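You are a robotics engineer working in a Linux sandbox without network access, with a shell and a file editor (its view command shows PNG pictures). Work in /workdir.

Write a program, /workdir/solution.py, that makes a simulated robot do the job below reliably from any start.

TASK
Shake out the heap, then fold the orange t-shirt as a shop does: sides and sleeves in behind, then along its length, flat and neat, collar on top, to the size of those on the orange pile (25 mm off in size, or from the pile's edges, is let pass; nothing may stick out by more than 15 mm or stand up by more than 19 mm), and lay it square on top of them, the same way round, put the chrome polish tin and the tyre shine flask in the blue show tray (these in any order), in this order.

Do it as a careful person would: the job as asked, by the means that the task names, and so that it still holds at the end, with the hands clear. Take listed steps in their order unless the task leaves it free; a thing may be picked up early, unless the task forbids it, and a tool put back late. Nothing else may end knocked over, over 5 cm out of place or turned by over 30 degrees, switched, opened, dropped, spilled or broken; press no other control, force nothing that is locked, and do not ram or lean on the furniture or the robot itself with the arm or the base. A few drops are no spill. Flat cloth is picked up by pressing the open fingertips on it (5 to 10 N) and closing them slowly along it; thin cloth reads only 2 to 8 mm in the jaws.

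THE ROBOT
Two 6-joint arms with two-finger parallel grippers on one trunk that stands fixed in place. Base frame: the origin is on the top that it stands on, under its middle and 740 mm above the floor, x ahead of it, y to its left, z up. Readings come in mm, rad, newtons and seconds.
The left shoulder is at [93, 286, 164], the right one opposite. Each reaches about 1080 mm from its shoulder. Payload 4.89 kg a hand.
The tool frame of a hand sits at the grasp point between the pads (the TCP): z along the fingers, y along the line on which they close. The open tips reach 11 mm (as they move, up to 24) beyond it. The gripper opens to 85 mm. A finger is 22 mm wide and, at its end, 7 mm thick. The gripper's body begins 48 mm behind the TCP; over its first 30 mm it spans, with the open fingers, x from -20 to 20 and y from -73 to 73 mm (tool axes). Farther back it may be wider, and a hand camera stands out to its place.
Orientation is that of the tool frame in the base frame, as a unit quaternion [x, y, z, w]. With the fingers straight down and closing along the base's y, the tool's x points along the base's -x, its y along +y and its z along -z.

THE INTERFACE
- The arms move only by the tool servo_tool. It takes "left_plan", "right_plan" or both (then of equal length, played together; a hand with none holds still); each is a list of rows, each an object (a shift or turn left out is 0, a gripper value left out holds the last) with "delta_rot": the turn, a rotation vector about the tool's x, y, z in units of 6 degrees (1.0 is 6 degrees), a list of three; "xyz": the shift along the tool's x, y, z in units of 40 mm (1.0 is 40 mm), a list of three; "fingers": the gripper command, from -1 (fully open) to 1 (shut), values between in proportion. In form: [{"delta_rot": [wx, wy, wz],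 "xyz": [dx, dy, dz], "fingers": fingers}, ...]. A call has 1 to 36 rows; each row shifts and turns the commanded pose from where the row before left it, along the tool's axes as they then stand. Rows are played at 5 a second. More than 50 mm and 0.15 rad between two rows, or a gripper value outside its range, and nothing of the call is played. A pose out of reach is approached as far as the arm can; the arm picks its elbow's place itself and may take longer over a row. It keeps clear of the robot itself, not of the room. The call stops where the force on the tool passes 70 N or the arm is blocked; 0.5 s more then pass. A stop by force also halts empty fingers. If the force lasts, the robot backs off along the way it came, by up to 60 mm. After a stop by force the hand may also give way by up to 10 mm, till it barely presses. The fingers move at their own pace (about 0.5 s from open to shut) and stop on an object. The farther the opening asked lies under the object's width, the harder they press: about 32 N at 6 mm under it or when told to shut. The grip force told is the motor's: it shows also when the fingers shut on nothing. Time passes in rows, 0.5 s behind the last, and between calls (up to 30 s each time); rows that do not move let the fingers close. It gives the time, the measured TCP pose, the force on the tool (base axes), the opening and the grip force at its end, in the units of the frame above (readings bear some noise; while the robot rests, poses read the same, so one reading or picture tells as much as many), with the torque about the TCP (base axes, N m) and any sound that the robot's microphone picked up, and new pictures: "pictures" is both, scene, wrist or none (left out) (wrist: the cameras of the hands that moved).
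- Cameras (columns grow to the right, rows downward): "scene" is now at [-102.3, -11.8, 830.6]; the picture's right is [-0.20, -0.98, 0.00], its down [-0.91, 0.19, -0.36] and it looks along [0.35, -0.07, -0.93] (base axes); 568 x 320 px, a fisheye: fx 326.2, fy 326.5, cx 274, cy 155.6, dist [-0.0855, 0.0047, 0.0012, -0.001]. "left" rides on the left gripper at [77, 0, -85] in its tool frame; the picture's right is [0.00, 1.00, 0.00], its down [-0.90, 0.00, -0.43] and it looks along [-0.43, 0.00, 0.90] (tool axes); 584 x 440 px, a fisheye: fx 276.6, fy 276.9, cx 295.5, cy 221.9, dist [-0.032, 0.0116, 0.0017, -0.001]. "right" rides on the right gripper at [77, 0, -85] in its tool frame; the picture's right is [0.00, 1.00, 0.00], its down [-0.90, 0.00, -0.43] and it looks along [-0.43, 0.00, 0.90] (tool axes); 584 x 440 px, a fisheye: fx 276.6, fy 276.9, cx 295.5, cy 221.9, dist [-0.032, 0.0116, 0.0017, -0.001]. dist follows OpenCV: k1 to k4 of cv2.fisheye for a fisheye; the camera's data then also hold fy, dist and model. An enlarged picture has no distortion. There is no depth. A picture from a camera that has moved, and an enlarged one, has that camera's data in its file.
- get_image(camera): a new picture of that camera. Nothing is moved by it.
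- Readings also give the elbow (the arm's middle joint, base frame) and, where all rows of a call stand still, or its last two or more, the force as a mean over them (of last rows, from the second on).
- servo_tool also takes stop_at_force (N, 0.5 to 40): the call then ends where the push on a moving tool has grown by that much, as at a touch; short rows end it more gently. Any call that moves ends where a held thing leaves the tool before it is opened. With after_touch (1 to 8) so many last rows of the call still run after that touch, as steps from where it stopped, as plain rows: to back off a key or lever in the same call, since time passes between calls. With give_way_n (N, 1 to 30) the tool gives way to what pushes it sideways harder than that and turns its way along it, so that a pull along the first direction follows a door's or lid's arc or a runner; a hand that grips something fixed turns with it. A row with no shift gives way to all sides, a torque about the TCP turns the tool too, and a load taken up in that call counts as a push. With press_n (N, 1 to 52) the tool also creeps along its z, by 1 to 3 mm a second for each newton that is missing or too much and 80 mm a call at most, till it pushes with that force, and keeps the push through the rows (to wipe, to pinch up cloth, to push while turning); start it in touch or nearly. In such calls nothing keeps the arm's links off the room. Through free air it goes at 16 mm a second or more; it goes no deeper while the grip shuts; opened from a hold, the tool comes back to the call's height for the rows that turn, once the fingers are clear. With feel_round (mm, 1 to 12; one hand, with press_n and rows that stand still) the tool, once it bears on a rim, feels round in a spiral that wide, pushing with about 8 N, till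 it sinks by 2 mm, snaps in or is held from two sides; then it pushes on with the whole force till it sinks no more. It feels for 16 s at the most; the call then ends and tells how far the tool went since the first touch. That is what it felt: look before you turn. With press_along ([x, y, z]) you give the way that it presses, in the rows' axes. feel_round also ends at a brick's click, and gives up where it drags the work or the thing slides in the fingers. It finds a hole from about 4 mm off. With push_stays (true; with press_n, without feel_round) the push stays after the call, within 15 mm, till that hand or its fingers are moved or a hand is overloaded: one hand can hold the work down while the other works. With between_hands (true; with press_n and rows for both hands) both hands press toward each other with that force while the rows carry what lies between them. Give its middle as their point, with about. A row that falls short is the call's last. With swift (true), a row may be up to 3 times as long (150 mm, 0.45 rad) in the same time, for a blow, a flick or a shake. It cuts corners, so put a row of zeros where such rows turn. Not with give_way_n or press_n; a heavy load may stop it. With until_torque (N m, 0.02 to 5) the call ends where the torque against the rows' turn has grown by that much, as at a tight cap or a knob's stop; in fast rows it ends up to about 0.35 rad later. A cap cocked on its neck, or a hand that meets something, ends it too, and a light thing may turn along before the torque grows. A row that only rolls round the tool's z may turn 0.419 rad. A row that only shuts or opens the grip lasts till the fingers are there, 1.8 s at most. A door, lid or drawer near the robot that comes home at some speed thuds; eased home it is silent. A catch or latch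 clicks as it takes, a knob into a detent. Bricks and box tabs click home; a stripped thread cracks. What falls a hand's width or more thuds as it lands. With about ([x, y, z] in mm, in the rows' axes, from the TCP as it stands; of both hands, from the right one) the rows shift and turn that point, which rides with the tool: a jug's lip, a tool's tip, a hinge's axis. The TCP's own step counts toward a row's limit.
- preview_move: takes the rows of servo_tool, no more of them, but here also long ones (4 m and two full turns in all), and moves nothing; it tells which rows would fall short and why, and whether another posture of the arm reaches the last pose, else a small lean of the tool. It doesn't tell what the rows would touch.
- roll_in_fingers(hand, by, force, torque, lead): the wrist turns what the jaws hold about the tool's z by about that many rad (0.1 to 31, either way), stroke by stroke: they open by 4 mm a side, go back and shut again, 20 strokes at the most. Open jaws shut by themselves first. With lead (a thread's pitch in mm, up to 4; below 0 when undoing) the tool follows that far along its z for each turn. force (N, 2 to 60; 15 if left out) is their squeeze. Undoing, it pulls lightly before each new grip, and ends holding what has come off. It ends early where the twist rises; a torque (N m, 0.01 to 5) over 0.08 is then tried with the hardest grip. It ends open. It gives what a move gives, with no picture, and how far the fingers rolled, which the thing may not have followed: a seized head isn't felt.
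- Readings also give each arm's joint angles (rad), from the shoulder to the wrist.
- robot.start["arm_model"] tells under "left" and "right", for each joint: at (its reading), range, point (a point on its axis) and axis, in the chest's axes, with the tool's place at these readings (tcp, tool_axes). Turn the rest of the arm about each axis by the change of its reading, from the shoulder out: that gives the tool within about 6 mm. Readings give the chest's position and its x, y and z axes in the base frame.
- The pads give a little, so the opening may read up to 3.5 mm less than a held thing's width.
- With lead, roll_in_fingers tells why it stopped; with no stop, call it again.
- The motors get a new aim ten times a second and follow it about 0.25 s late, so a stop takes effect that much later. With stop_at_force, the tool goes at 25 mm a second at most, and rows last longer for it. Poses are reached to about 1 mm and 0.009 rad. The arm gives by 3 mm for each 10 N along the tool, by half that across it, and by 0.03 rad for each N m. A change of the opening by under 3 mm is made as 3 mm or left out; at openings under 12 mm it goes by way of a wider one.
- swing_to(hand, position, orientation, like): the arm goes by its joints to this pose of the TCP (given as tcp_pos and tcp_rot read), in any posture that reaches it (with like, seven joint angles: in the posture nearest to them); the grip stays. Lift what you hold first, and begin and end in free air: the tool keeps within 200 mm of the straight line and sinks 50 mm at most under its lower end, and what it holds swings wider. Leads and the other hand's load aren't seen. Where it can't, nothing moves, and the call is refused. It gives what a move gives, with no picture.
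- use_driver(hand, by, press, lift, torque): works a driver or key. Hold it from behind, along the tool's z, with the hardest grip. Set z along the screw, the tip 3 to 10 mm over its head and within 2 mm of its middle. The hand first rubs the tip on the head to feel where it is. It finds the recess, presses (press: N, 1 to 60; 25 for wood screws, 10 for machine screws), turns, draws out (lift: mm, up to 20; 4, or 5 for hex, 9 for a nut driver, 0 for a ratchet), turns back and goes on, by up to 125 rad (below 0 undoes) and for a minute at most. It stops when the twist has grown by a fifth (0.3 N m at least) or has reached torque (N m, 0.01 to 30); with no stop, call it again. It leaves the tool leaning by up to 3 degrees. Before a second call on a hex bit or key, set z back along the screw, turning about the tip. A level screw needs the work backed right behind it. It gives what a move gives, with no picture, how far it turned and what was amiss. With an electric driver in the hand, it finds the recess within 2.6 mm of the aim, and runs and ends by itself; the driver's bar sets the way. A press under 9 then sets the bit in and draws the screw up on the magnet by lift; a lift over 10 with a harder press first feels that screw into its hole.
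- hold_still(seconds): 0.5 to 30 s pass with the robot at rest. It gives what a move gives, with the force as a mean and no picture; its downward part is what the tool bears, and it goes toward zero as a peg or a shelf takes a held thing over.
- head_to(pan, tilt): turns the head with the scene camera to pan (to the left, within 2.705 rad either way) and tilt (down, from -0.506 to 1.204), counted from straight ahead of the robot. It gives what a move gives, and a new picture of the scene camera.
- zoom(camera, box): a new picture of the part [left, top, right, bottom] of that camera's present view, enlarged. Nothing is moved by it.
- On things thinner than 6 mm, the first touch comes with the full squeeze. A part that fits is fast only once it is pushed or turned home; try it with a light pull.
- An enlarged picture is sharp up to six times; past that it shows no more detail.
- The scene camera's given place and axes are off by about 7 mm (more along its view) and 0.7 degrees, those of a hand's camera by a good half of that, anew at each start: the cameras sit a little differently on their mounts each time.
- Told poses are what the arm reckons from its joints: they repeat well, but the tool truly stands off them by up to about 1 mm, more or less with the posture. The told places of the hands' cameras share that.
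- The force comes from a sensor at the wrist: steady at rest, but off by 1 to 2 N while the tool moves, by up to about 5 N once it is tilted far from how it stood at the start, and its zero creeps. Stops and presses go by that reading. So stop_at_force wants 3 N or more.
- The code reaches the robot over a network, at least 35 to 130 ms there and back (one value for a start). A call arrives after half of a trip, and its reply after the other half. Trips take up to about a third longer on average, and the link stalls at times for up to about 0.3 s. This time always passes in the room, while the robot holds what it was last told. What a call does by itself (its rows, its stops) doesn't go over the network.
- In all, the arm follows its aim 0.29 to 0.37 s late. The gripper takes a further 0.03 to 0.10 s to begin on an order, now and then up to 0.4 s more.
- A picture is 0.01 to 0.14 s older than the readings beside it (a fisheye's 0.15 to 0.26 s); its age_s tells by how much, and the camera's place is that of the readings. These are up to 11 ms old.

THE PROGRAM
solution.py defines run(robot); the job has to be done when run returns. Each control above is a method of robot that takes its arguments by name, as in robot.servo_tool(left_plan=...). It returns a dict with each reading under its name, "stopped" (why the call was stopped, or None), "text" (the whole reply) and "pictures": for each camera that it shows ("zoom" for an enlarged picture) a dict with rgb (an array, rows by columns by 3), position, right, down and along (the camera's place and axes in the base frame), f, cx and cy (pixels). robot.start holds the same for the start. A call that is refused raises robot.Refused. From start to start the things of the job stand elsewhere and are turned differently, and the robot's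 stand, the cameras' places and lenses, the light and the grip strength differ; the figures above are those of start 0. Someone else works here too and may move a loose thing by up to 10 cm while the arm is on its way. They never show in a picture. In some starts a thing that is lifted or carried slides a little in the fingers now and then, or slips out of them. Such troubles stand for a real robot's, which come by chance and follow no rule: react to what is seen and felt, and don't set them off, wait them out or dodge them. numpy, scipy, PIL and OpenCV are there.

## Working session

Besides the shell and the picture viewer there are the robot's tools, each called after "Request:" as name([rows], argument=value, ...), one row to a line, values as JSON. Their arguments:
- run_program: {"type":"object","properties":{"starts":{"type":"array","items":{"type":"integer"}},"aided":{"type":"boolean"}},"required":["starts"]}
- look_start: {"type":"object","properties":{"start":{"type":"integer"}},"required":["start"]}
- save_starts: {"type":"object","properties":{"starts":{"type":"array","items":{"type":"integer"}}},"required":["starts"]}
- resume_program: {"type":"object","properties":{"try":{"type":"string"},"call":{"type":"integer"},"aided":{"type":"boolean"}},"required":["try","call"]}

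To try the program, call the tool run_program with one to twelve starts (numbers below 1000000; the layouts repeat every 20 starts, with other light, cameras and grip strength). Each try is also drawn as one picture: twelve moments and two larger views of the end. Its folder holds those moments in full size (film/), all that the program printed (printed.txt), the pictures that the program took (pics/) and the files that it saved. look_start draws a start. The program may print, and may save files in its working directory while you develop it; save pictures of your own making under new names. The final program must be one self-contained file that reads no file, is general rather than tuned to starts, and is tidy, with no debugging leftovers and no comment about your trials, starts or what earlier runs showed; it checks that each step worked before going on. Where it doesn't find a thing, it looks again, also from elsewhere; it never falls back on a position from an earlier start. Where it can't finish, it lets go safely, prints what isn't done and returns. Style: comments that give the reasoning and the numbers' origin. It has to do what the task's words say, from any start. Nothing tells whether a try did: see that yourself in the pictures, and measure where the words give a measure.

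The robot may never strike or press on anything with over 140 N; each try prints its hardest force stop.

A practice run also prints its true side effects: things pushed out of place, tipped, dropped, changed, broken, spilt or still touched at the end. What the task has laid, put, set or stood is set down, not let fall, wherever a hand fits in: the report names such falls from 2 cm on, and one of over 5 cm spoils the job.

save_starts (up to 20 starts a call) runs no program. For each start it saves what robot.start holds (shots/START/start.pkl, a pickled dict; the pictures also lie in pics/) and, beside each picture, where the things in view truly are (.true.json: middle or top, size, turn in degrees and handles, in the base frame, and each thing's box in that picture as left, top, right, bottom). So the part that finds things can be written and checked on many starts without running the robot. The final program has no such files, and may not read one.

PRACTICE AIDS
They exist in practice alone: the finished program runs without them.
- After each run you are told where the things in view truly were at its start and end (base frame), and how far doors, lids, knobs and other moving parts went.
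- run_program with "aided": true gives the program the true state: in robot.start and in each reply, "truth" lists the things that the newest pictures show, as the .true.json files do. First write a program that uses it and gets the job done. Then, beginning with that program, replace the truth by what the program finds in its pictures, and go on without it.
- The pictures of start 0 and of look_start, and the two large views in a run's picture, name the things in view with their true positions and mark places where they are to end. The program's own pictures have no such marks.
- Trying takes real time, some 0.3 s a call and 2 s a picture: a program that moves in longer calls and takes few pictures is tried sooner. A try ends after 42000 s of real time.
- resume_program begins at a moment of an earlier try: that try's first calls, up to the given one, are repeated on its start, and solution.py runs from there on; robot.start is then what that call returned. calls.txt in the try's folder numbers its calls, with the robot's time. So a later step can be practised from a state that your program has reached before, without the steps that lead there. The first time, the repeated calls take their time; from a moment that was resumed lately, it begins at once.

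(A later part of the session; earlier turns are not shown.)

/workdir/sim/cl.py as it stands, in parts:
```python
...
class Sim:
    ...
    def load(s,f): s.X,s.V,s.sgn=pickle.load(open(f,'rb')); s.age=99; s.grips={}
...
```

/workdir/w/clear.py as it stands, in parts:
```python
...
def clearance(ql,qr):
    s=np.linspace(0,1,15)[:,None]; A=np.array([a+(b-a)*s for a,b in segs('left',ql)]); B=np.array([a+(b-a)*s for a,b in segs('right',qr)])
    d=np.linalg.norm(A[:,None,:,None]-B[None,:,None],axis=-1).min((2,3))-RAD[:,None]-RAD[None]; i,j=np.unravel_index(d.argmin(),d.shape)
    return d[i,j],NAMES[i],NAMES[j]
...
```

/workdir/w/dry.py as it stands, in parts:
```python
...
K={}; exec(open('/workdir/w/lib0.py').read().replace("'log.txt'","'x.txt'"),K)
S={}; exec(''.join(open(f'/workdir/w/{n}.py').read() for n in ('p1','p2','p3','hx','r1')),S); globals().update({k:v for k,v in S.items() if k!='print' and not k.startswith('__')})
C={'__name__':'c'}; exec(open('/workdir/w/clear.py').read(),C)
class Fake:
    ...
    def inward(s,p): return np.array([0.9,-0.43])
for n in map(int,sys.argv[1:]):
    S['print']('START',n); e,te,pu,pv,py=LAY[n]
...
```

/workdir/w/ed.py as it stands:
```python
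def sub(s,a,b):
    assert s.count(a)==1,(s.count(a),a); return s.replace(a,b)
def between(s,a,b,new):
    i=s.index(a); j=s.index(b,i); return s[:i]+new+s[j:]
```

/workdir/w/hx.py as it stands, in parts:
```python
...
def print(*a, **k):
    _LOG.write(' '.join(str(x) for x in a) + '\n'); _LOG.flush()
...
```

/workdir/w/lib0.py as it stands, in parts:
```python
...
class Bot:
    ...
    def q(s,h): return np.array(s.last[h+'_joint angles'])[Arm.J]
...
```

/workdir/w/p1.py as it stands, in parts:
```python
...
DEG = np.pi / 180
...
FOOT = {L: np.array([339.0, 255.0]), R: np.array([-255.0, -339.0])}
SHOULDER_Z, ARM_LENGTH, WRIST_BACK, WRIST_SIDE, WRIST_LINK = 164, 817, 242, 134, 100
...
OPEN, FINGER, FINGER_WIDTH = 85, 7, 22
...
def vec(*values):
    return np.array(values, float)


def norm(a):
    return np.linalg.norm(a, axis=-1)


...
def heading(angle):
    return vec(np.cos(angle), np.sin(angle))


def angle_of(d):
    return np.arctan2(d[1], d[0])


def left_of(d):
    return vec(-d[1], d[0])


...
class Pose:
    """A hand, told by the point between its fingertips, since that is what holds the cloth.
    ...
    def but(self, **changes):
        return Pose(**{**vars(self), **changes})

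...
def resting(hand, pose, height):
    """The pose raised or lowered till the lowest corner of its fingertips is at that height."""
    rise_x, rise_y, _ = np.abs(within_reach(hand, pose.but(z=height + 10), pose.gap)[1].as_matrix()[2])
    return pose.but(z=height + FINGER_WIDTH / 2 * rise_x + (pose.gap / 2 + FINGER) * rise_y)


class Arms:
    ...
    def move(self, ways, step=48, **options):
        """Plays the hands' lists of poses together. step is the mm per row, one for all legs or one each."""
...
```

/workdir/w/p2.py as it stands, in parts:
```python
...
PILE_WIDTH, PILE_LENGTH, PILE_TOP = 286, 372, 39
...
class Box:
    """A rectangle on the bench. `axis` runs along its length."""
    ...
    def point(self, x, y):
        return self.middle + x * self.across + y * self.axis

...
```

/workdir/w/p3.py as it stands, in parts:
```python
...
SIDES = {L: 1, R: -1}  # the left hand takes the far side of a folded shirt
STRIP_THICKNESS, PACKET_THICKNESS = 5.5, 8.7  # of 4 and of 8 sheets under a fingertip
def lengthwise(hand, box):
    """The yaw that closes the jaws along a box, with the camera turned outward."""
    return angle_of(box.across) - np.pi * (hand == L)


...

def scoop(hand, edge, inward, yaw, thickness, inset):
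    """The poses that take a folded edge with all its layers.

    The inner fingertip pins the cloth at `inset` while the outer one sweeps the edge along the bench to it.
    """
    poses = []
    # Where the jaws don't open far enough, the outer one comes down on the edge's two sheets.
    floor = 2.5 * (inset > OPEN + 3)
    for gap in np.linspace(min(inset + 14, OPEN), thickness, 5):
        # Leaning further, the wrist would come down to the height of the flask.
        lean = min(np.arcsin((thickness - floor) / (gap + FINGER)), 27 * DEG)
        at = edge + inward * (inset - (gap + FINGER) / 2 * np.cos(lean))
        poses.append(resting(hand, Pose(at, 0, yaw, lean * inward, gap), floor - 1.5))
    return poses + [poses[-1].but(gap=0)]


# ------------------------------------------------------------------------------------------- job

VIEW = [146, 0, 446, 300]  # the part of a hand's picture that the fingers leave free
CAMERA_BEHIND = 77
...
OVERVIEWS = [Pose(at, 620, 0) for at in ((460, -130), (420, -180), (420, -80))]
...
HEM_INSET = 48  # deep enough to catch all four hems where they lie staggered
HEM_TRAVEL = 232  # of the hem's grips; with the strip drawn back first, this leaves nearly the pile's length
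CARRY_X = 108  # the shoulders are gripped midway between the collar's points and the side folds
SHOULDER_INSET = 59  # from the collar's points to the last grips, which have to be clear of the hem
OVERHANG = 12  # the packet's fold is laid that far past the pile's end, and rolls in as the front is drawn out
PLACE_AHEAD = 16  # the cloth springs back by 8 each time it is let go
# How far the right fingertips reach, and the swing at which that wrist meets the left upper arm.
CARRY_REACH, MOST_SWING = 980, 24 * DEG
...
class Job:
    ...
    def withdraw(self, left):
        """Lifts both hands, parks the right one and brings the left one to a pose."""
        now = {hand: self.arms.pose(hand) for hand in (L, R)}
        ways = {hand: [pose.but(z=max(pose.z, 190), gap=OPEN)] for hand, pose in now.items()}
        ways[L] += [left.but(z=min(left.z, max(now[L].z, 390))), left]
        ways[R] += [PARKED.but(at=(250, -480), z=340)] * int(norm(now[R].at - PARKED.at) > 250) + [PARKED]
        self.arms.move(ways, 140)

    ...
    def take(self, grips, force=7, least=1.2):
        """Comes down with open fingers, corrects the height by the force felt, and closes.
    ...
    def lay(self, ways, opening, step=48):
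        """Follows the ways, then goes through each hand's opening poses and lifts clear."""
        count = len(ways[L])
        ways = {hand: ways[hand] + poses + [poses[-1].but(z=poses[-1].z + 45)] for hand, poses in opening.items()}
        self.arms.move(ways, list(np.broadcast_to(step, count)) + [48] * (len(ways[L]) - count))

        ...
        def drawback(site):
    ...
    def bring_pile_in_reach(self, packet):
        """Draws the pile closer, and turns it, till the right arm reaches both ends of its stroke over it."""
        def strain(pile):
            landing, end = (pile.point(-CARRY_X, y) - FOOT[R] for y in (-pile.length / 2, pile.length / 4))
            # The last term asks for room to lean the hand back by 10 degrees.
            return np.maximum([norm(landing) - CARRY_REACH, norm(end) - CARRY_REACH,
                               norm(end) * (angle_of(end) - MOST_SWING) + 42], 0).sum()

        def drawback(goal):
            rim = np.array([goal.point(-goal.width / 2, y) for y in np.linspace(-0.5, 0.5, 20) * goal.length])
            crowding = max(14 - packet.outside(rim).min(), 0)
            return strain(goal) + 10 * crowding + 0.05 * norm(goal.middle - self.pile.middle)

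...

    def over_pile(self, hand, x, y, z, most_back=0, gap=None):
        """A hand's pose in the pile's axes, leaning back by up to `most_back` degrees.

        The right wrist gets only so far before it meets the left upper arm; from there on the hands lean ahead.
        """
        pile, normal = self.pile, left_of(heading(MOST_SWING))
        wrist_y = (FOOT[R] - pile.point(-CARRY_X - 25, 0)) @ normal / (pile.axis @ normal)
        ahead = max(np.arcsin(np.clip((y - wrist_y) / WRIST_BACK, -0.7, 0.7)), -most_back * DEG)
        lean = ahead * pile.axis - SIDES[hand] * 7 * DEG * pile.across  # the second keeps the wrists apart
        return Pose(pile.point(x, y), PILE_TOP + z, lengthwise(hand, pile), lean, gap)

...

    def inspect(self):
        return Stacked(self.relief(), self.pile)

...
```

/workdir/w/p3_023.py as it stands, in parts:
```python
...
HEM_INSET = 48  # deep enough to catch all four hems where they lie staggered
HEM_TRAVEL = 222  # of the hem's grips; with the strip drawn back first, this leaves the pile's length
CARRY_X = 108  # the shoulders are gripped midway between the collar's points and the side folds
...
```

```bash
cd /workdir; ls runs | tail -6; N=$(ls runs | tail -1 | cut -c1-3); python3 w/loss.py "${N}_*"; for d in runs/${N}_*; do echo $d; grep -E "^@@" $d/log.txt | sed -n '1,2p;x;$p' | cut -c1-200; grep "@@ seen" $d/log.txt | tail -1; grep -A12 "== stack" $d/log.txt >/dev/null; awk '/== stack/{f=1} /== pat/{f=0} f' $d/log.txt | grep -E "\| L.*\| R.* w[0-9]\.[0-9] " | cut -c1-170 | tail -3; done
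```

```text
024_start44
024_start46
024_start50
024_start56
024_start60
024_start63
024_start44 L 371 fold->neck 352 neck-hem [81. 56.] | after fold -202 neck 64 fold->neck 266 neck-hem [  8 -21]
024_start46 L 369 fold->neck 344 neck-hem [49. 54.] | after fold -187 neck 142 fold->neck 329 neck-hem [55 59]
024_start50 L 365 fold->neck 348 neck-hem [101.  44.] | after fold -196 neck 131 fold->neck 327 neck-hem [100  30]
024_start56 L 362 fold->neck 340 neck-hem [75. 58.] | after fold -191 neck 128 fold->neck 319 neck-hem [71 33]
024_start60 L 369 fold->neck 344 neck-hem [46. 58.] | after fold -201 neck 114 fold->neck 315 neck-hem [41 36]
024_start63 L 366 fold->neck 346 neck-hem [76. 38.] | after fold -169 neck 170 fold->neck 339 neck-hem [73  1]
runs/024_start44
@@ seen 9 True [-142.4 -202.8] [157.8 140. ] size [300.2 342.8] top 50.0 med 28.0 hump [ -79.4 -124.9] it is not of the pile's size
@@ draw_out top 58.0 centre [4, -56, 17] corners [[-134, -186, 7], [156, -191, 26], [-122, 105, 13], [127, 104, 34]] neck [18, 64, 22] own [[-76, 56, 2], [30, 85, 11], [-49, -10, 24], [38, -25, 18]] p
@@ pat top 43.0 centre [4, -56, 13] corners [[-135, -189, 6], [163, -183, 17], [-123, 104, 13], [125, 123, 22]] neck [19, 77, 18] own [[-76, 56, 2], [31, 85, 9], [-49, -11, 21], [39, -24, 18]] pile er
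@@ seen 12 True [-144.5 -202.4] [156.8 144.5] size [301.3 346.9] top 36.0 med 24.0 hump [-49.1   3.7] it is not of the pile's size
107 servo_tool  7 wall 147.2 t=213.5 | L [ 557.1 -372.8    5.9] y177 l27 w7.5 g29 F[-2.   2.   8.9] | R [ 341.8 -365.7    4.4] y-1 l26 w7.2 g16 F[-0.4 -0.1  7.3] 
110 servo_tool 36 wall 164.5 t=221.9 | L [806.7  68.6  55.3] y-148 l22 w7.2 g28 F[1.8 0.8 2.5] | R [621.8 -41.3  52.8] y30 l22 w5.2 g32 F[ 1.4 -2.3  3.4] 
113 servo_tool  8 wall  51.8 t=225.6 | L [800.3  81.6  98.5] y-149 l19 w0.0 g25 F[ 0.7  1.8 -0.4] | R [615.3 -30.7  98.2] y30 l18 w0.0 g25 F[ 0.5 -0.6  1. ] 
runs/024_start46
@@ seen 9 True [-142.4 -187.6] [142.  180.8] size [284.4 368.4] top 48.0 med 28.0 hump [ -84.5 -127.1] it doesn't lie flat
@@ draw_out top 51.0 centre [0, -34, 15] corners [[-127, -190, 19], [147, -162, 11], [-144, 93, 0], [113, 171, 15]] neck [-9, 142, 2] own [[-72, 87, 8], [19, 83, 9], [-51, 24, 5], [46, -9, 17]] pile e
@@ pat top 34.0 centre [0, -37, 12] corners [[-128, -193, 10], [148, -166, 6], [-146, 90, -2], [116, 168, 15]] neck [-10, 141, 2] own [[-76, 84, 8], [20, 82, 9], [-51, 24, 5], [46, -10, 15]] pile err 
@@ seen 12 True [-144.2 -189.3] [145.2 178.1] size [289.4 367.5] top 30.0 med 22.0 hump [ 57.8 -69.8] None
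108 servo_tool  7 wall  63.4 t=202.4 | L [ 567.8 -368.8    5.6] y178 l27 w9.6 g39 F[-2.8  2.3 11.4] | R [ 353.  -363.3    6.9] y-1 l27 w8.4 g38 F[ 2.6  0.4 13.6] 
111 servo_tool 36 wall 164.8 t=210.7 | L [816.5  57.1  52.3] y-151 l24 w8.9 g36 F[-0.6 -2.5  3.2] | R [627.1 -47.3  53. ] y28 l24 w7.7 g36 F[ 2.7 -4.5 10.8] 
114 servo_tool  8 wall 120.0 t=218.4 | L [810.8  67.5  98.5] y-151 l20 w7.2 g4 F[ 0.1 -1.1 -0.1] | R [619.8 -34.7  94.3] y27 l19 w0.0 g31 F[0.4 0.2 0.7] 
runs/024_start50
@@ seen 9 True [-151.7 -196.7] [149.1 156.3] size [300.8 352.9] top 48.0 med 26.0 hump [-101.9 -137. ] it lies off the pile's edges
@@ draw_out top 47.0 centre [-1, -46, 13] corners [[-140, -188, 26], [155, -183, 5], [-134, 101, 6], [131, 143, 8]] neck [3, 131, 2] own [[-32, 31, 18], [27, 101, 10], [-44, -7, 7], [41, -19, 15]] pil
@@ pat top 39.0 centre [-1, -46, 12] corners [[-140, -187, 23], [156, -182, 7], [-138, 99, 3], [134, 141, 10]] neck [3, 132, 2] own [[-33, 32, 18], [28, 102, 9], [-44, -6, 7], [41, -18, 15]] pile err 
@@ seen 12 True [-150.6 -198.6] [150.2 154.1] size [300.8 352.7] top 36.0 med 22.0 hump [ -99.8 -142.2] it lies off the pile's edges
107 servo_tool  7 wall  56.2 t=207.0 | L [ 505.8 -367.5    6.1] y177 l27 w8.4 g37 F[-1.5  2.5 10.9] | R [ 291.  -359.5    5.3] y-2 l26 w7.6 g27 F[-0.  -2.8  9.9] 
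110 servo_tool 35 wall 168.5 t=215.5 | L [798.5  79.8  55. ] y-156 l12 w7.6 g35 F[-0.6 -4.3  4.8] | R [597.1  -3.5  53.7] y23 l12 w7.3 g25 F[ 1.  -2.4  2.6] 
113 servo_tool  8 wall  49.2 t=218.6 | L [792.7  92.5  97. ] y-157 l9 w1.6 g38 F[ 0.1 -0.  -1.4] | R [593.6   7.2  97.6] y22 l9 w0.0 g30 F[-0.1 -1.3 -0.8] 
runs/024_start56
@@ seen 9 True [-144.7 -191.7] [142.7 155.8] size [287.4 347.5] top 48.0 med 24.0 hump [ -97.4 -135.9] it lies off the pile's edges
@@ draw_out top 57.0 centre [-2, -42, 15] corners [[-135, -178, 33], [142, -168, 22], [-129, 101, 2], [119, 146, 17]] neck [3, 128, 2] own [[-59, 57, 10], [52, 95, 14], [-54, 5, 11], [44, -14, 14]] pi
@@ pat top 39.0 centre [-1, -43, 12] corners [[-144, -174, 13], [143, -172, 15], [-130, 100, 2], [122, 146, 16]] neck [3, 128, 2] own [[-59, 57, 10], [54, 95, 14], [-54, 5, 11], [44, -14, 13]] pile er
@@ seen 12 True [-145.5 -192.7] [142.4 156.6] size [287.9 349.3] top 32.0 med 24.0 hump [ -86.8 -141.7] it lies off the pile's edges
108 servo_tool  7 wall  56.9 t=211.6 | L [ 528.4 -366.6    6.9] y177 l27 w8.9 g38 F[-2.8  0.7 12.2] | R [ 314.4 -356.7    5.3] y-2 l27 w8.1 g38 F[ 1.9 -0.8  9.4] 
111 servo_tool 36 wall 171.9 t=219.9 | L [805.4  52.6  53.4] y-151 l24 w8.4 g37 F[ 0.4 -4.   6.2] | R [615.9 -51.9  51.8] y28 l24 w7.6 g36 F[ 0.4 -1.1  4.4] 
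114 servo_tool  8 wall  45.3 t=223.0 | L [797.7  63.5  97.9] y-151 l20 w1.6 g38 F[-0.2  0.1 -0.3] | R [608.8 -40.1  97. ] y28 l20 w0.0 g31 F[-1.1 -0.9  0.6] 
runs/024_start60
@@ seen 10 True [-152.  -201.8] [138.6 157.1] size [290.7 358.9] top 48.0 med 30.0 hump [  45.6 -132.4] it lies off the pile's edges
@@ draw_out top 50.0 centre [-6, -56, 16] corners [[-149, -207, 7], [125, -191, 23], [-128, 103, 21], [127, 114, 28]] neck [-1, 114, 2] own [[-51, 73, 17], [70, 78, 8], [-52, 9, 13], [45, -55, 21]] pi
@@ pat top 35.0 centre [-7, -57, 12] corners [[-152, -206, 0], [126, -196, 17], [-128, 104, 17], [127, 112, 27]] neck [-1, 114, 2] own [[-51, 76, 12], [70, 76, 8], [-51, 9, 11], [45, -54, 14]] pile er
@@ seen 13 True [-152.9 -203.7] [138.4 156.9] size [291.3 360.6] top 34.0 med 24.0 hump [  78.9 -146. ] it lies off the pile's edges
115 servo_tool  7 wall  60.2 t=215.3 | L [ 526.9 -322.6    5.6] y178 l27 w8.3 g38 F[-1.3  2.1 15.4] | R [ 312.2 -314.9    6.4] y-1 l27 w8.0 g35 F[-1.2  1.6 10.7] 
118 servo_tool 36 wall 161.0 t=223.5 | L [810.9  92.4  50.6] y-154 l13 w7.7 g37 F[-1.1 -3.4  9.5] | R [613.1   0.2  51.5] y25 l13 w7.0 g32 F[ 2.1 -2.1  8.8] 
121 servo_tool  8 wall  46.0 t=227.4 | L [800.1 105.7  95.4] y-154 l9 w0.0 g31 F[-0.3  0.3 -0.4] | R [606.   13.2  94.3] y25 l9 w0.0 g27 F[-0.1  1.  -0.7] 
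runs/024_start63
@@ seen 10 True [-133.7 -169.3] [166.3 208.6] size [300.1 377.9] top 50.0 med 28.0 hump [ -74.7 -123.7] it doesn't lie flat
@@ draw_out top 53.0 centre [13, -4, 14] corners [[-106, -171, 34], [166, -109, 11], [-131, 126, 8], [123, 195, 9]] neck [1, 170, 2] own [[-27, 97, 9], [60, 169, 10], [-36, 26, 14], [60, 13, 10]] pile
@@ pat top 37.0 centre [12, -5, 12] corners [[-108, -172, 22], [168, -113, 12], [-134, 126, 5], [127, 191, 11]] neck [-1, 171, 2] own [[-29, 98, 9], [61, 168, 9], [-37, 25, 14], [60, 13, 10]] pile err
@@ seen 13 True [-133.4 -171.9] [164.6 206.7] size [298.  378.6] top 34.0 med 24.0 hump [ -72.9 -124.6] None
115 servo_tool  7 wall  85.0 t=217.1 | L [ 607.  -268.1    6.3] y178 l27 w9.2 g38 F[-1.1  0.8 10.2] | R [ 391.3 -261.7    5. ] y-1 l27 w8.5 g29 F[ 0.1  3.4 11.3] 
118 servo_tool 36 wall 173.3 t=225.6 | L [864.  142.5  54.7] y-153 l9 w8.7 g38 F[-0.  -3.4  7.5] | R [669.5  44.9  51.4] y25 l23 w7.1 g25 F[3.4 0.6 4. ] 
121 servo_tool  8 wall  58.0 t=229.0 | L [857.4 153.8  96. ] y-153 l7 w8.5 g38 F[-0.3 -0.4  0.2] | R [664.   57.8  97.1] y26 l24 w0.0 g28 F[1.9 2.1 0. ] 
```

```bash
cd /workdir && cat > w/hh.py <<'E'
import glob,cv2,numpy as np,sys
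rows=[]
for d in sorted(glob.glob('/workdir/runs/'+sys.argv[1])):
    r=[]
    for pat in sys.argv[2:]:
        fs=sorted(glob.glob(d+'/'+pat))
        im=cv2.imread(fs[-1])[130:440,140:450].copy() if fs else np.zeros((310,310,3),np.uint8); im=np.uint8(np.clip(im*1.4,0,255)); cv2.putText(im,d[-2:]+' '+pat,(4,14),0,0.45,(0,255,0),1); r.append(im)
    rows.append(np.vstack(r))
cv2.imwrite('/workdir/w/t.png',np.hstack(rows))
E
python3 w/hh.py '024_*' 'h_*left_a*' 'h_*left_b*' 'h_*right_a*' 'h_*right_b*'
```

```text
(no output)
```

View /workdir/w/t.png

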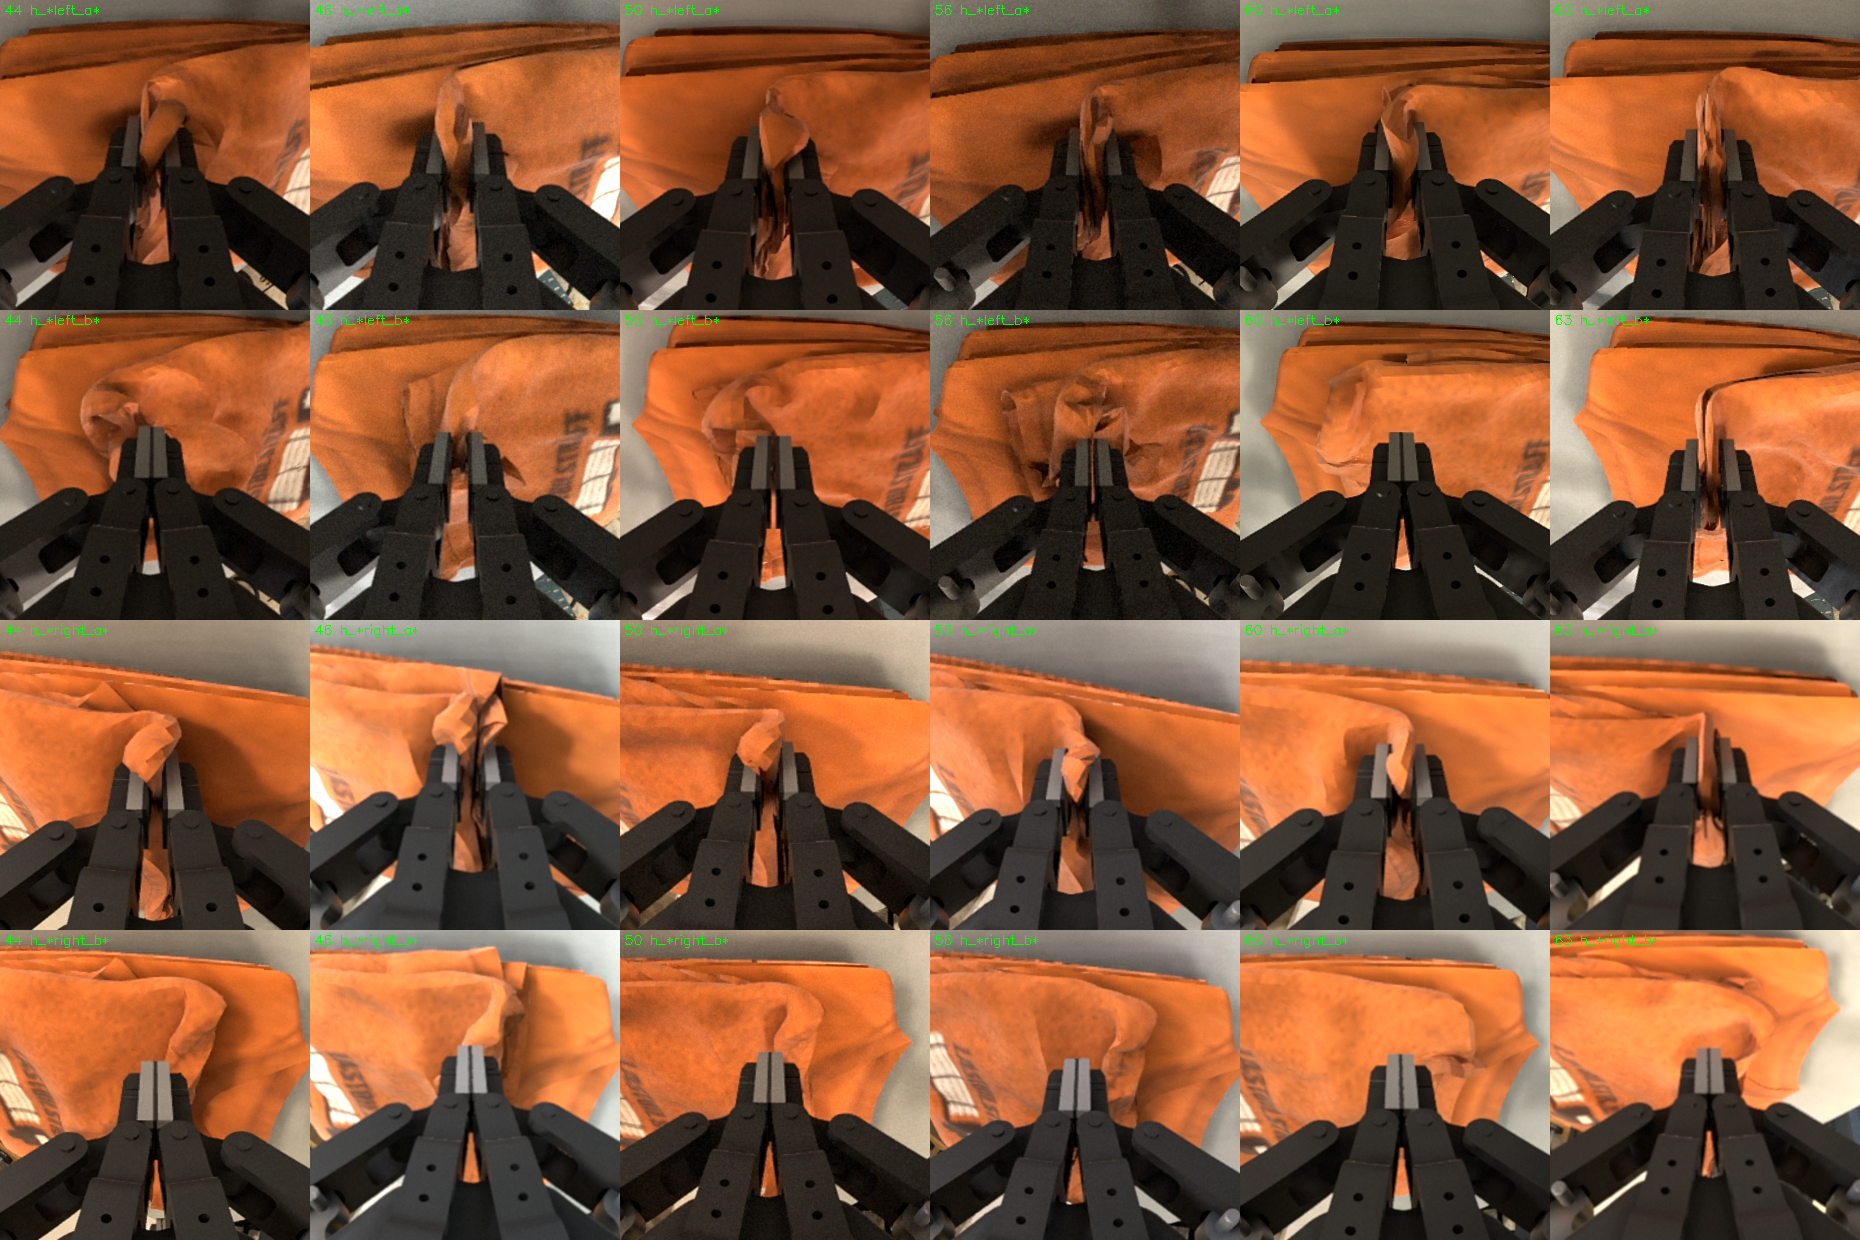

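```bash
cd /workdir && for d in $(ls runs | cut -c1-3 | uniq); do f=$(ls -d runs/${d}_* | head -1)/solution.py; [ -f $f ] && echo "$d: $(grep -A1 -E 'def (stack|flip|turn_over|carry_packet|place)' $f | grep '"""' | cut -c1-170)"; done; grep -n "^def \|^#" w/e[1-4].py | cut -c1-160 | head -40; cat w/r1.py | head -50; cat w/clear.py
```

```text
003: 
004: 
005: 
006: 
007: 
008:         """Carries the packet by its long sides, where the grips also hold its hem, and lays it on the pile."""
009:         """Carries the packet by its long sides, where the grips also hold its hem, and lays it on the pile."""
010:         """Carries the packet by its long sides, where the grips also hold its hem, and lays it on the pile."""
011:         """Takes the packet by its long sides, where the grips also hold its hem, and turns it over onto the pile.
012:         """Takes the packet by its long sides, where the grips also hold its hem, and turns it over onto the pile.
013:         """Takes the packet by its long sides, where the grips also hold its hem, and turns it over onto the pile.
014:         """Takes the packet by its shoulders, together with its hem, and lays it on the pile fold first.
015:         """Takes the packet by its shoulders, together with its hem, and lays it on the pile fold first.
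017:         """Takes the packet by its shoulders, together with its hem, and lays it on the pile fold first.
018:         """Takes the packet by its shoulders, together with its hem, and lays it on the pile fold first.
019:         """Takes the packet by its shoulders, together with its hem, and lays it on the pile fold first.
020:         """Takes the packet by its shoulders, together with its hem, and lays it on the pile fold first.
021:         """Takes the packet by its shoulders, together with its hem, and lays it on the pile fold first.
023:         """Takes the packet by its shoulders, together with its hem, and lays it on the pile fold first.
024:         """Takes the packet by its shoulders, together with its hem, and lays it on the pile fold first.
w/e1.py:1:def run(robot):
w/e2.py:1:def hang_left(b,z=1000):
w/e2.py:9:def air_grab(b,h,T,tilt=65,deep=12,note='air'):
w/e2.py:14:def stretch(b,c,d,span,z,top=1000,tl=20,tr=20):
w/e2.py:26:def run(robot):
w/e3.py:1:def rows_for(b,h,path):
w/e3.py:6:def run(robot):
w/e4.py:1:def line_lay(b,vw):
w/e4.py:14:def diagonal(b,vw):
w/e4.py:28:def side_lay(b,vw,par):
w/e4.py:43:def tuck(b,qL,qR,out,shift,par,yaws=YAW,H=230,note='tuck'):
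w/e4.py:51:def run(robot):
class Shape:
    edge, inward = Blob.edge, Blob.inward
    def __init__(s, c):
        c = np.array(c); s.outline = s.points = np.vstack([np.linspace(c[i], c[(i + 1) % len(c)], 400) for i in range(len(c))])
def rehearse(job, early=True):
    arms = job.arms; edge = job.right_edge; lane = job.lane
    real_gap = arms.gap; arms.gap = lambda h: max(real_gap(h), 4)
    job.withdraw(OVERVIEWS[0])
    if early:
        attempt(job, job.shake_out, job.heap_grip(job.heap))
        if arms.asked[R] > 20:
            attempt(job, job.take, {R: pinch(R, vec(lane - 45, edge + 80), 77 * DEG, 60)}); attempt(job, job.lay_diagonal)
        job.withdraw(OVERVIEWS[0])
    attempt(job, job.lay_face_down, vec(lane + 50, min(edge + 560, 75)), vec(lane - 110, edge + 50), heading(64 * DEG)); job.withdraw(OVERVIEWS[0])
    hem, a = job.far_fold_site(); c = right_of(a); o = hem - 143 * c
    P = [o + x * c + y * a for x, y in [(143, 0), (143, 632), (76, 667), (-76, 667), (-229, 586), (-352, 490), (-291, 372), (-229, 400), (-229, 0)]]
    attempt(job, job.fold_side, Shape(P), hem + 300 * a, a, P[5], P[8]); job.withdraw(OVERVIEWS[0])
    strip = Box(hem - 138 * c + 333 * a, a, 276, 667)
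    low = strip.corners()[:, 1].min()
    if low < edge + 32:
        attempt(job, job.fold_hem, Shape(strip.corners()), strip); job.withdraw(OVERVIEWS[0])
        strip = Box(strip.middle + (edge + 40 - low) * a, a, 276, 667)
    attempt(job, job.fold_hem, Shape(strip.corners()), strip); job.withdraw(OVERVIEWS[0])
    packet = Box(strip.point(0, -333 + 200), a, 282, 376)
    attempt(job, job.turn_packet, packet); job.withdraw(OVERVIEWS[0])
    attempt(job, job.turn_packet, Box(vec(job.things_end + 246, edge + 235), heading(5 * DEG), 282, 376)); job.withdraw(OVERVIEWS[0])
    packet = Box(vec(job.things_end + 165, edge + 220), heading(-88 * DEG), 282, 376)
    attempt(job, job.stack, Shape(packet.corners()), packet)
    print('== pat'); attempt(job, job.pat, PATS); attempt(job, job.return_pile)
    attempt(job, job.shake_out, pinch(L, job.pile.point(0, 90), lengthwise(L, job.pile) + 90 * DEG, 70, PILE_TOP + 3))
    for lost in (L, R):
        job.withdraw(OVERVIEWS[0]); hang = vec(max(lane - 420, 115), min(edge + 418, -62))
        arms.move({L: [Pose(hang + 735 * heading(20 * DEG), 520, -145 * DEG, gap=0)]}, 100); arms.move({R: [Pose(hang, 520, 35 * DEG, gap=0)]}, 100)
        arms.asked[lost] = 30; job.put_down(); job.withdraw(OVERVIEWS[0])
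    for a in range(0, 360, 60):
        arms.gap = lambda h: 44; arms.robot.r.st['right_gripper_force'] = 20
        job.stand_up(Box(vec(170, -400), heading(a * DEG), 33, 64))
    for a in (90, 270): job.stand_up(Box(vec(job.things_end + 130, edge + 180), heading(a * DEG), 33, 64))
    arms.gap = real_gap
import sys,pickle,os,glob,numpy as np
from scipy.spatial.transform import Rotation as Rot
os.makedirs('/tmp/dry',exist_ok=True); os.chdir('/tmp/dry')
K={}; exec(open('/workdir/w/lib0.py').read().replace("'log.txt'","'x.txt'"),K)
st0=pickle.load(open('/workdir/shots/0/start.pkl','rb'))
ARM={h:K['Arm'](st0['arm_model'][h],np.array(st0['chest position'])) for h in('left','right')}
NAMES=['upper','elbow','fore','w1','w2','w3','grip']; RAD=np.array([55,60,42,45,45,45,45.])
def segs(h,q):
    t,A,p,a=ARM[h].fk(q); n=a[1]*np.sign((p[0]-p[1])@a[1]); e=p[2]+131*n; fl=t-A[:,2]*140
    return [(p[1],p[2]),(p[2],e),(e,p[3]),(p[3],p[4]),(p[4],p[5]),(p[5],fl),(fl,t-A[:,2]*50)]
def clearance(ql,qr):
    s=np.linspace(0,1,15)[:,None]; A=np.array([a+(b-a)*s for a,b in segs('left',ql)]); B=np.array([a+(b-a)*s for a,b in segs('right',qr)])
    d=np.linalg.norm(A[:,None,:,None]-B[None,:,None],axis=-1).min((2,3))-RAD[:,None]-RAD[None]; i,j=np.unravel_index(d.argmin(),d.shape)
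    return d[i,j],NAMES[i],NAMES[j]
if __name__=='__main__':
  for f in sorted(glob.glob('/workdir/runs/01[01]_*/log.pkl')):
    for n,name,_,o in pickle.load(open(f,'rb')):
        if name!='servo_tool': continue
        J=K['Arm'].J; c=clearance(np.array(o['left_joint angles'])[J],np.array(o['right_joint angles'])[J]); bad='other arm' in o['text']
        if bad or c[0]<75: print(f.split('/')[3],n,'%.0f %s %s'%c,'BAD' if bad else '')
```

```bash
cd /workdir && cp w/p3.py w/p3_024.py && python3 - <<'E'
exec(open('w/ed.py').read())
s=open('w/p3.py').read()
s=between(s,'''    poses = []
    # Where the jaws don't''','''

# ------------------------------------------------------------------------------------------- job''','''    poses = []
    for gap in np.linspace(inset + 14, thickness, 5):
        lean = min(np.arcsin(thickness / (gap + FINGER)), most_lean)
        at = edge + inward * (inset - (gap + FINGER) / 2 * np.cos(lean))
        poses.append(resting(hand, Pose(at, 0, yaw, lean * inward, gap), thickness - (gap + FINGER) * np.sin(lean) - 1.5))
    return poses + [poses[-1].but(gap=0)]
''')
s=sub(s,'thickness, inset):','thickness, inset, most_lean=27 * DEG):')
s=sub(s,'HEM_TRAVEL = 232','HEM_TRAVEL = 216')
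s=sub(s,'leaves nearly the pile','leaves the pile')
s=between(s,'''SHOULDER_INSET = 59''','''# How far the right fingertips''','''FOLD_INSET = 40
DRAG = 25  # the collar lands that much too far, so that the shirt is drawn flat as it is laid down
''')
s=between(s,'''    def over_pile(self''','''    def inspect(self)''','''    def over_pile(self, hand, x, y, z, lean=0, gap=None):
        """A hand's pose in the pile's axes, its fingers leaning towards the collar by at least `lean` degrees.

        The right wrist gets only so far before it meets the left upper arm; from there on the hands lean more.
        """
        pile, normal = self.pile, left_of(heading(MOST_SWING))
        wrist_y = (FOOT[R] - pile.point(-CARRY_X - 25, 0)) @ normal / (pile.axis @ normal)
        ahead = max(np.arcsin(np.clip((y - wrist_y) / WRIST_BACK, -0.7, 0.7)), lean * DEG)
        lean = ahead * pile.axis - SIDES[hand] * 7 * DEG * pile.across  # the second keeps the wrists apart
        return Pose(pile.point(x, y), PILE_TOP + z, lengthwise(hand, pile), lean, gap)

    def stack(self, shirt, packet):
        """Takes the packet by its fold and lays it on the pile collar first.

        Hung up and laid down the other way, it is turned over.
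        """
        self.bring_pile_in_reach(packet)
        lying = Box(packet.middle, -packet.axis, packet.width, packet.length)  # with its axis like the pile's
        tail = packet.length - FOLD_INSET
        landing, end = packet.length / 2 + DRAG, FOLD_INSET - packet.length / 2
        grips, ways, opening = {}, {}, {}
        for hand, side in SIDES.items():
            x, yaw = side * CARRY_X, lengthwise(hand, lying)
            pin = lying.point(x, -end)
            edge = shirt.edge(pin, lying.axis)
            grips[hand] = scoop(hand, edge, packet.axis, yaw, PACKET_THICKNESS, norm(pin - edge), SCOOP_LEAN * DEG)
            lifting = ((-25, 80, -SCOOP_LEAN / 2, 0), (-70, tail - 60, 0, 3), (-70, tail + PILE_TOP + 25, 0, 7))
            ways[hand] = [Pose(pin + y * lying.axis, z, yaw, (lean * lying.axis - side * apart * lying.across) * DEG)
                          for y, z, lean, apart in lifting]
            # The arms follow 0.3 s late, so they wait for two rows before the fingers open.
            laying = ((landing - 30, tail + 25), (landing, tail + 15), (landing - 60, tail - 35), (end + 100, 110, 15),
                      (end + 35, 50, 20), *[(end, 16, 20)] * 3)
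            ways[hand] += [self.over_pile(hand, x, *stage) for stage in laying]
            # The hands go on while they open, so that the rear fingers don't push the cloth back.
            opening[hand] = [self.over_pile(hand, x, end - gap / 2, 18, 15, gap) for gap in (20, 40, 44)]
        self.take(grips, 10, least=3.5)
        self.lay(ways, opening, [40, 48, 48, 40, 15, 35, 45, 35, 25, 25, 25])

''')
s=between(s,'''        def strain(pile):''','''        def drawback(goal):''','''        def strain(pile):
            landing, end = (pile.point(-CARRY_X, y) - FOOT[R] for y in (pile.length / 2, FOLD_INSET - pile.length / 2))
            # The last term lets the hand lean by 20 degrees.
            return np.maximum([norm(landing) - CARRY_REACH + 30, norm(end) - CARRY_REACH,
                               norm(landing) * (angle_of(landing) - MOST_SWING) - 60], 0).sum()

''')
s=sub(s,'FOLD_INSET = 40\n','FOLD_INSET = 40\nSCOOP_LEAN = 15\n')
open('w/p3.py','w').write(s)
E
python3 w/dry.py 1 0 3 17 18 7; grep -E "START|IKFAIL|JUMP|CLOSE|TROUBLE|== (stack|pat|shake|fold|turn|lay|put|stand|slide_pile)" /tmp/dry/log.txt | grep -v "no picture" | cut -c1-100 | awk '/slide_pile/{print;next} /^==/{l=$2;next} {print l": "$0}' | uniq | head -60
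```

```text
: START 1
== slide_pile (Box([759.8 -50. ] 23.1deg 286x372)) min 0.0
== slide_pile (Box([921.   4.] 14.0deg 286x372)) min 0.0
stand_up: START 0
== slide_pile (Box([737.6  -3.4] 24.5deg 286x372)) min 0.0
stack:    CLOSE 73 upper grip row 10 of 10
stack:    CLOSE 67 upper w2 row 2 of 2
stack:    CLOSE 59 upper w2 row 4 of 6
stack:    CLOSE 66 upper w2 row 0 of 36
== slide_pile (Box([850.  21.] 0.0deg 286x372)) min 0.0
stand_up: START 3
lay_face_down:    JUMP left 3 [ 0.3  0.1 -0.2 -0.1  0.   0.7]
lay_face_down:    JUMP left 4 [ 0.3  0.1 -0.2 -0.1  0.   0.7]
== slide_pile (Box([798.5  43.4] 22.2deg 286x372)) min 0.0
== slide_pile (Box([784.7  37.4] 24.2deg 286x372)) min 0.0
stack:    CLOSE 35 upper grip row 10 of 10
stack:    CLOSE 23 upper w2 row 2 of 2
stack:    CLOSE 14 upper w2 row 4 of 6
stack:    CLOSE 20 upper w2 row 0 of 36
== slide_pile (Box([941.  70.] -1.0deg 286x372)) min 0.0
shake_out:    JUMP left 2 [ 0.3  0.1 -0.1 -0.   0.   0.7]
stand_up: START 17
== slide_pile (Box([721.2 -38.2] 24.4deg 286x372)) min 0.0
== slide_pile (Box([815. -23.] -6.0deg 286x372)) min 0.0
stand_up: START 18
== slide_pile (Box([776.3 -12.6] 24.0deg 286x372)) min 0.0
== slide_pile (Box([762.6 -18.8] 24.8deg 286x372)) min 0.0
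== slide_pile (Box([916.  -4.] -17.0deg 286x372)) min 0.0
stand_up: START 7
== slide_pile (Box([780.  -54.8] 17.6deg 286x372)) min 0.0
== slide_pile (Box([947. -23.] 4.0deg 286x372)) min 0.0
```

```bash
cd /workdir && cat > w/sc2.py <<'E'
import sys
src=open('/workdir/w/dry.py').read(); exec(src[:src.index('for n in map(int')])
def clear(n,centre,ang,lean,apart):
    job=Job(Fake(n)); job.withdraw(OVERVIEWS[0]); lying=Box(vec(*centre),heading((90+ang)*DEG),282,376)
    ways={h:[Pose(lying.point(s*108,148),z,lengthwise(h,lying),(lean*lying.axis-s*apart*lying.across)*DEG) for z in (200,5)] for h,s in SIDES.items()}
    job.arms.move(ways,100); q=job.robot.q
    return C['clearance'](q['left'],q['right'])[0]
for dv in (200,170,140):
    for ang in (0,12,24):
        print(dv,ang,[[int(clear(3,(502,-395+dv),ang,lean,apart)) for lean in (-15,0,10)] for apart in (0,12)])
E
python3 w/sc2.py; python3 - <<'E'
src=open('/workdir/w/clear.py').read(); exec(src[:src.index("if __name__")])
bad=[];good=[]
for f in sorted(glob.glob('/workdir/runs/0[12]*/log.pkl')):
    for e in pickle.load(open(f,'rb')):
        o=e[-1]
        if e[1]!='servo_tool' or 'text' not in o: continue
        J=K['Arm'].J; c=clearance(np.array(o['left_joint angles'])[J],np.array(o['right_joint angles'])[J])
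        if c[1]=='upper' and c[0]<80: (bad if 'other arm' in o['text'] else good).append((int(c[0]),c[2]))
print(sorted(bad)); print(sorted(good)[:40])
E
```

```text
200 0 [[49, 79, 85], [35, 90, 126]]
200 12 [[63, 92, 98], [63, 113, 146]]
200 24 [[94, 106, 110], [101, 145, 151]]
170 0 [[75, 83, 89], [68, 123, 151]]
170 12 [[88, 96, 101], [96, 147, 151]]
170 24 [[104, 110, 113], [135, 151, 151]]
140 0 [[79, 86, 92], [99, 151, 151]]
140 12 [[94, 100, 105], [129, 151, 151]]
140 24 [[109, 114, 116], [151, 151, 151]]
[(37, 'w1'), (51, 'w1'), (54, 'w1'), (59, 'w1'), (61, 'w1'), (64, 'w1')]
[(38, 'grip'), (41, 'grip'), (41, 'grip'), (42, 'grip'), (42, 'grip'), (44, 'grip'), (46, 'grip'), (48, 'grip'), (48, 'grip'), (48, 'grip'), (49, 'grip'), (49, 'grip'), (50, 'w1'), (51, 'grip'), (51, 'grip'), (51, 'grip'), (54, 'w1'), (55, 'grip'), (55, 'grip'), (55, 'grip'), (55, 'w1'), (58, 'grip'), (58, 'grip'), (58, 'w1'), (59, 'grip'), (59, 'grip'), (61, 'grip'), (61, 'grip'), (63, 'grip'), (63, 'grip'), (64, 'grip'), (66, 'grip'), (66, 'w1'), (67, 'w1'), (67, 'w1'), (67, 'w1'), (68, 'grip'), (68, 'grip'), (68, 'grip'), (68, 'w1')]
```

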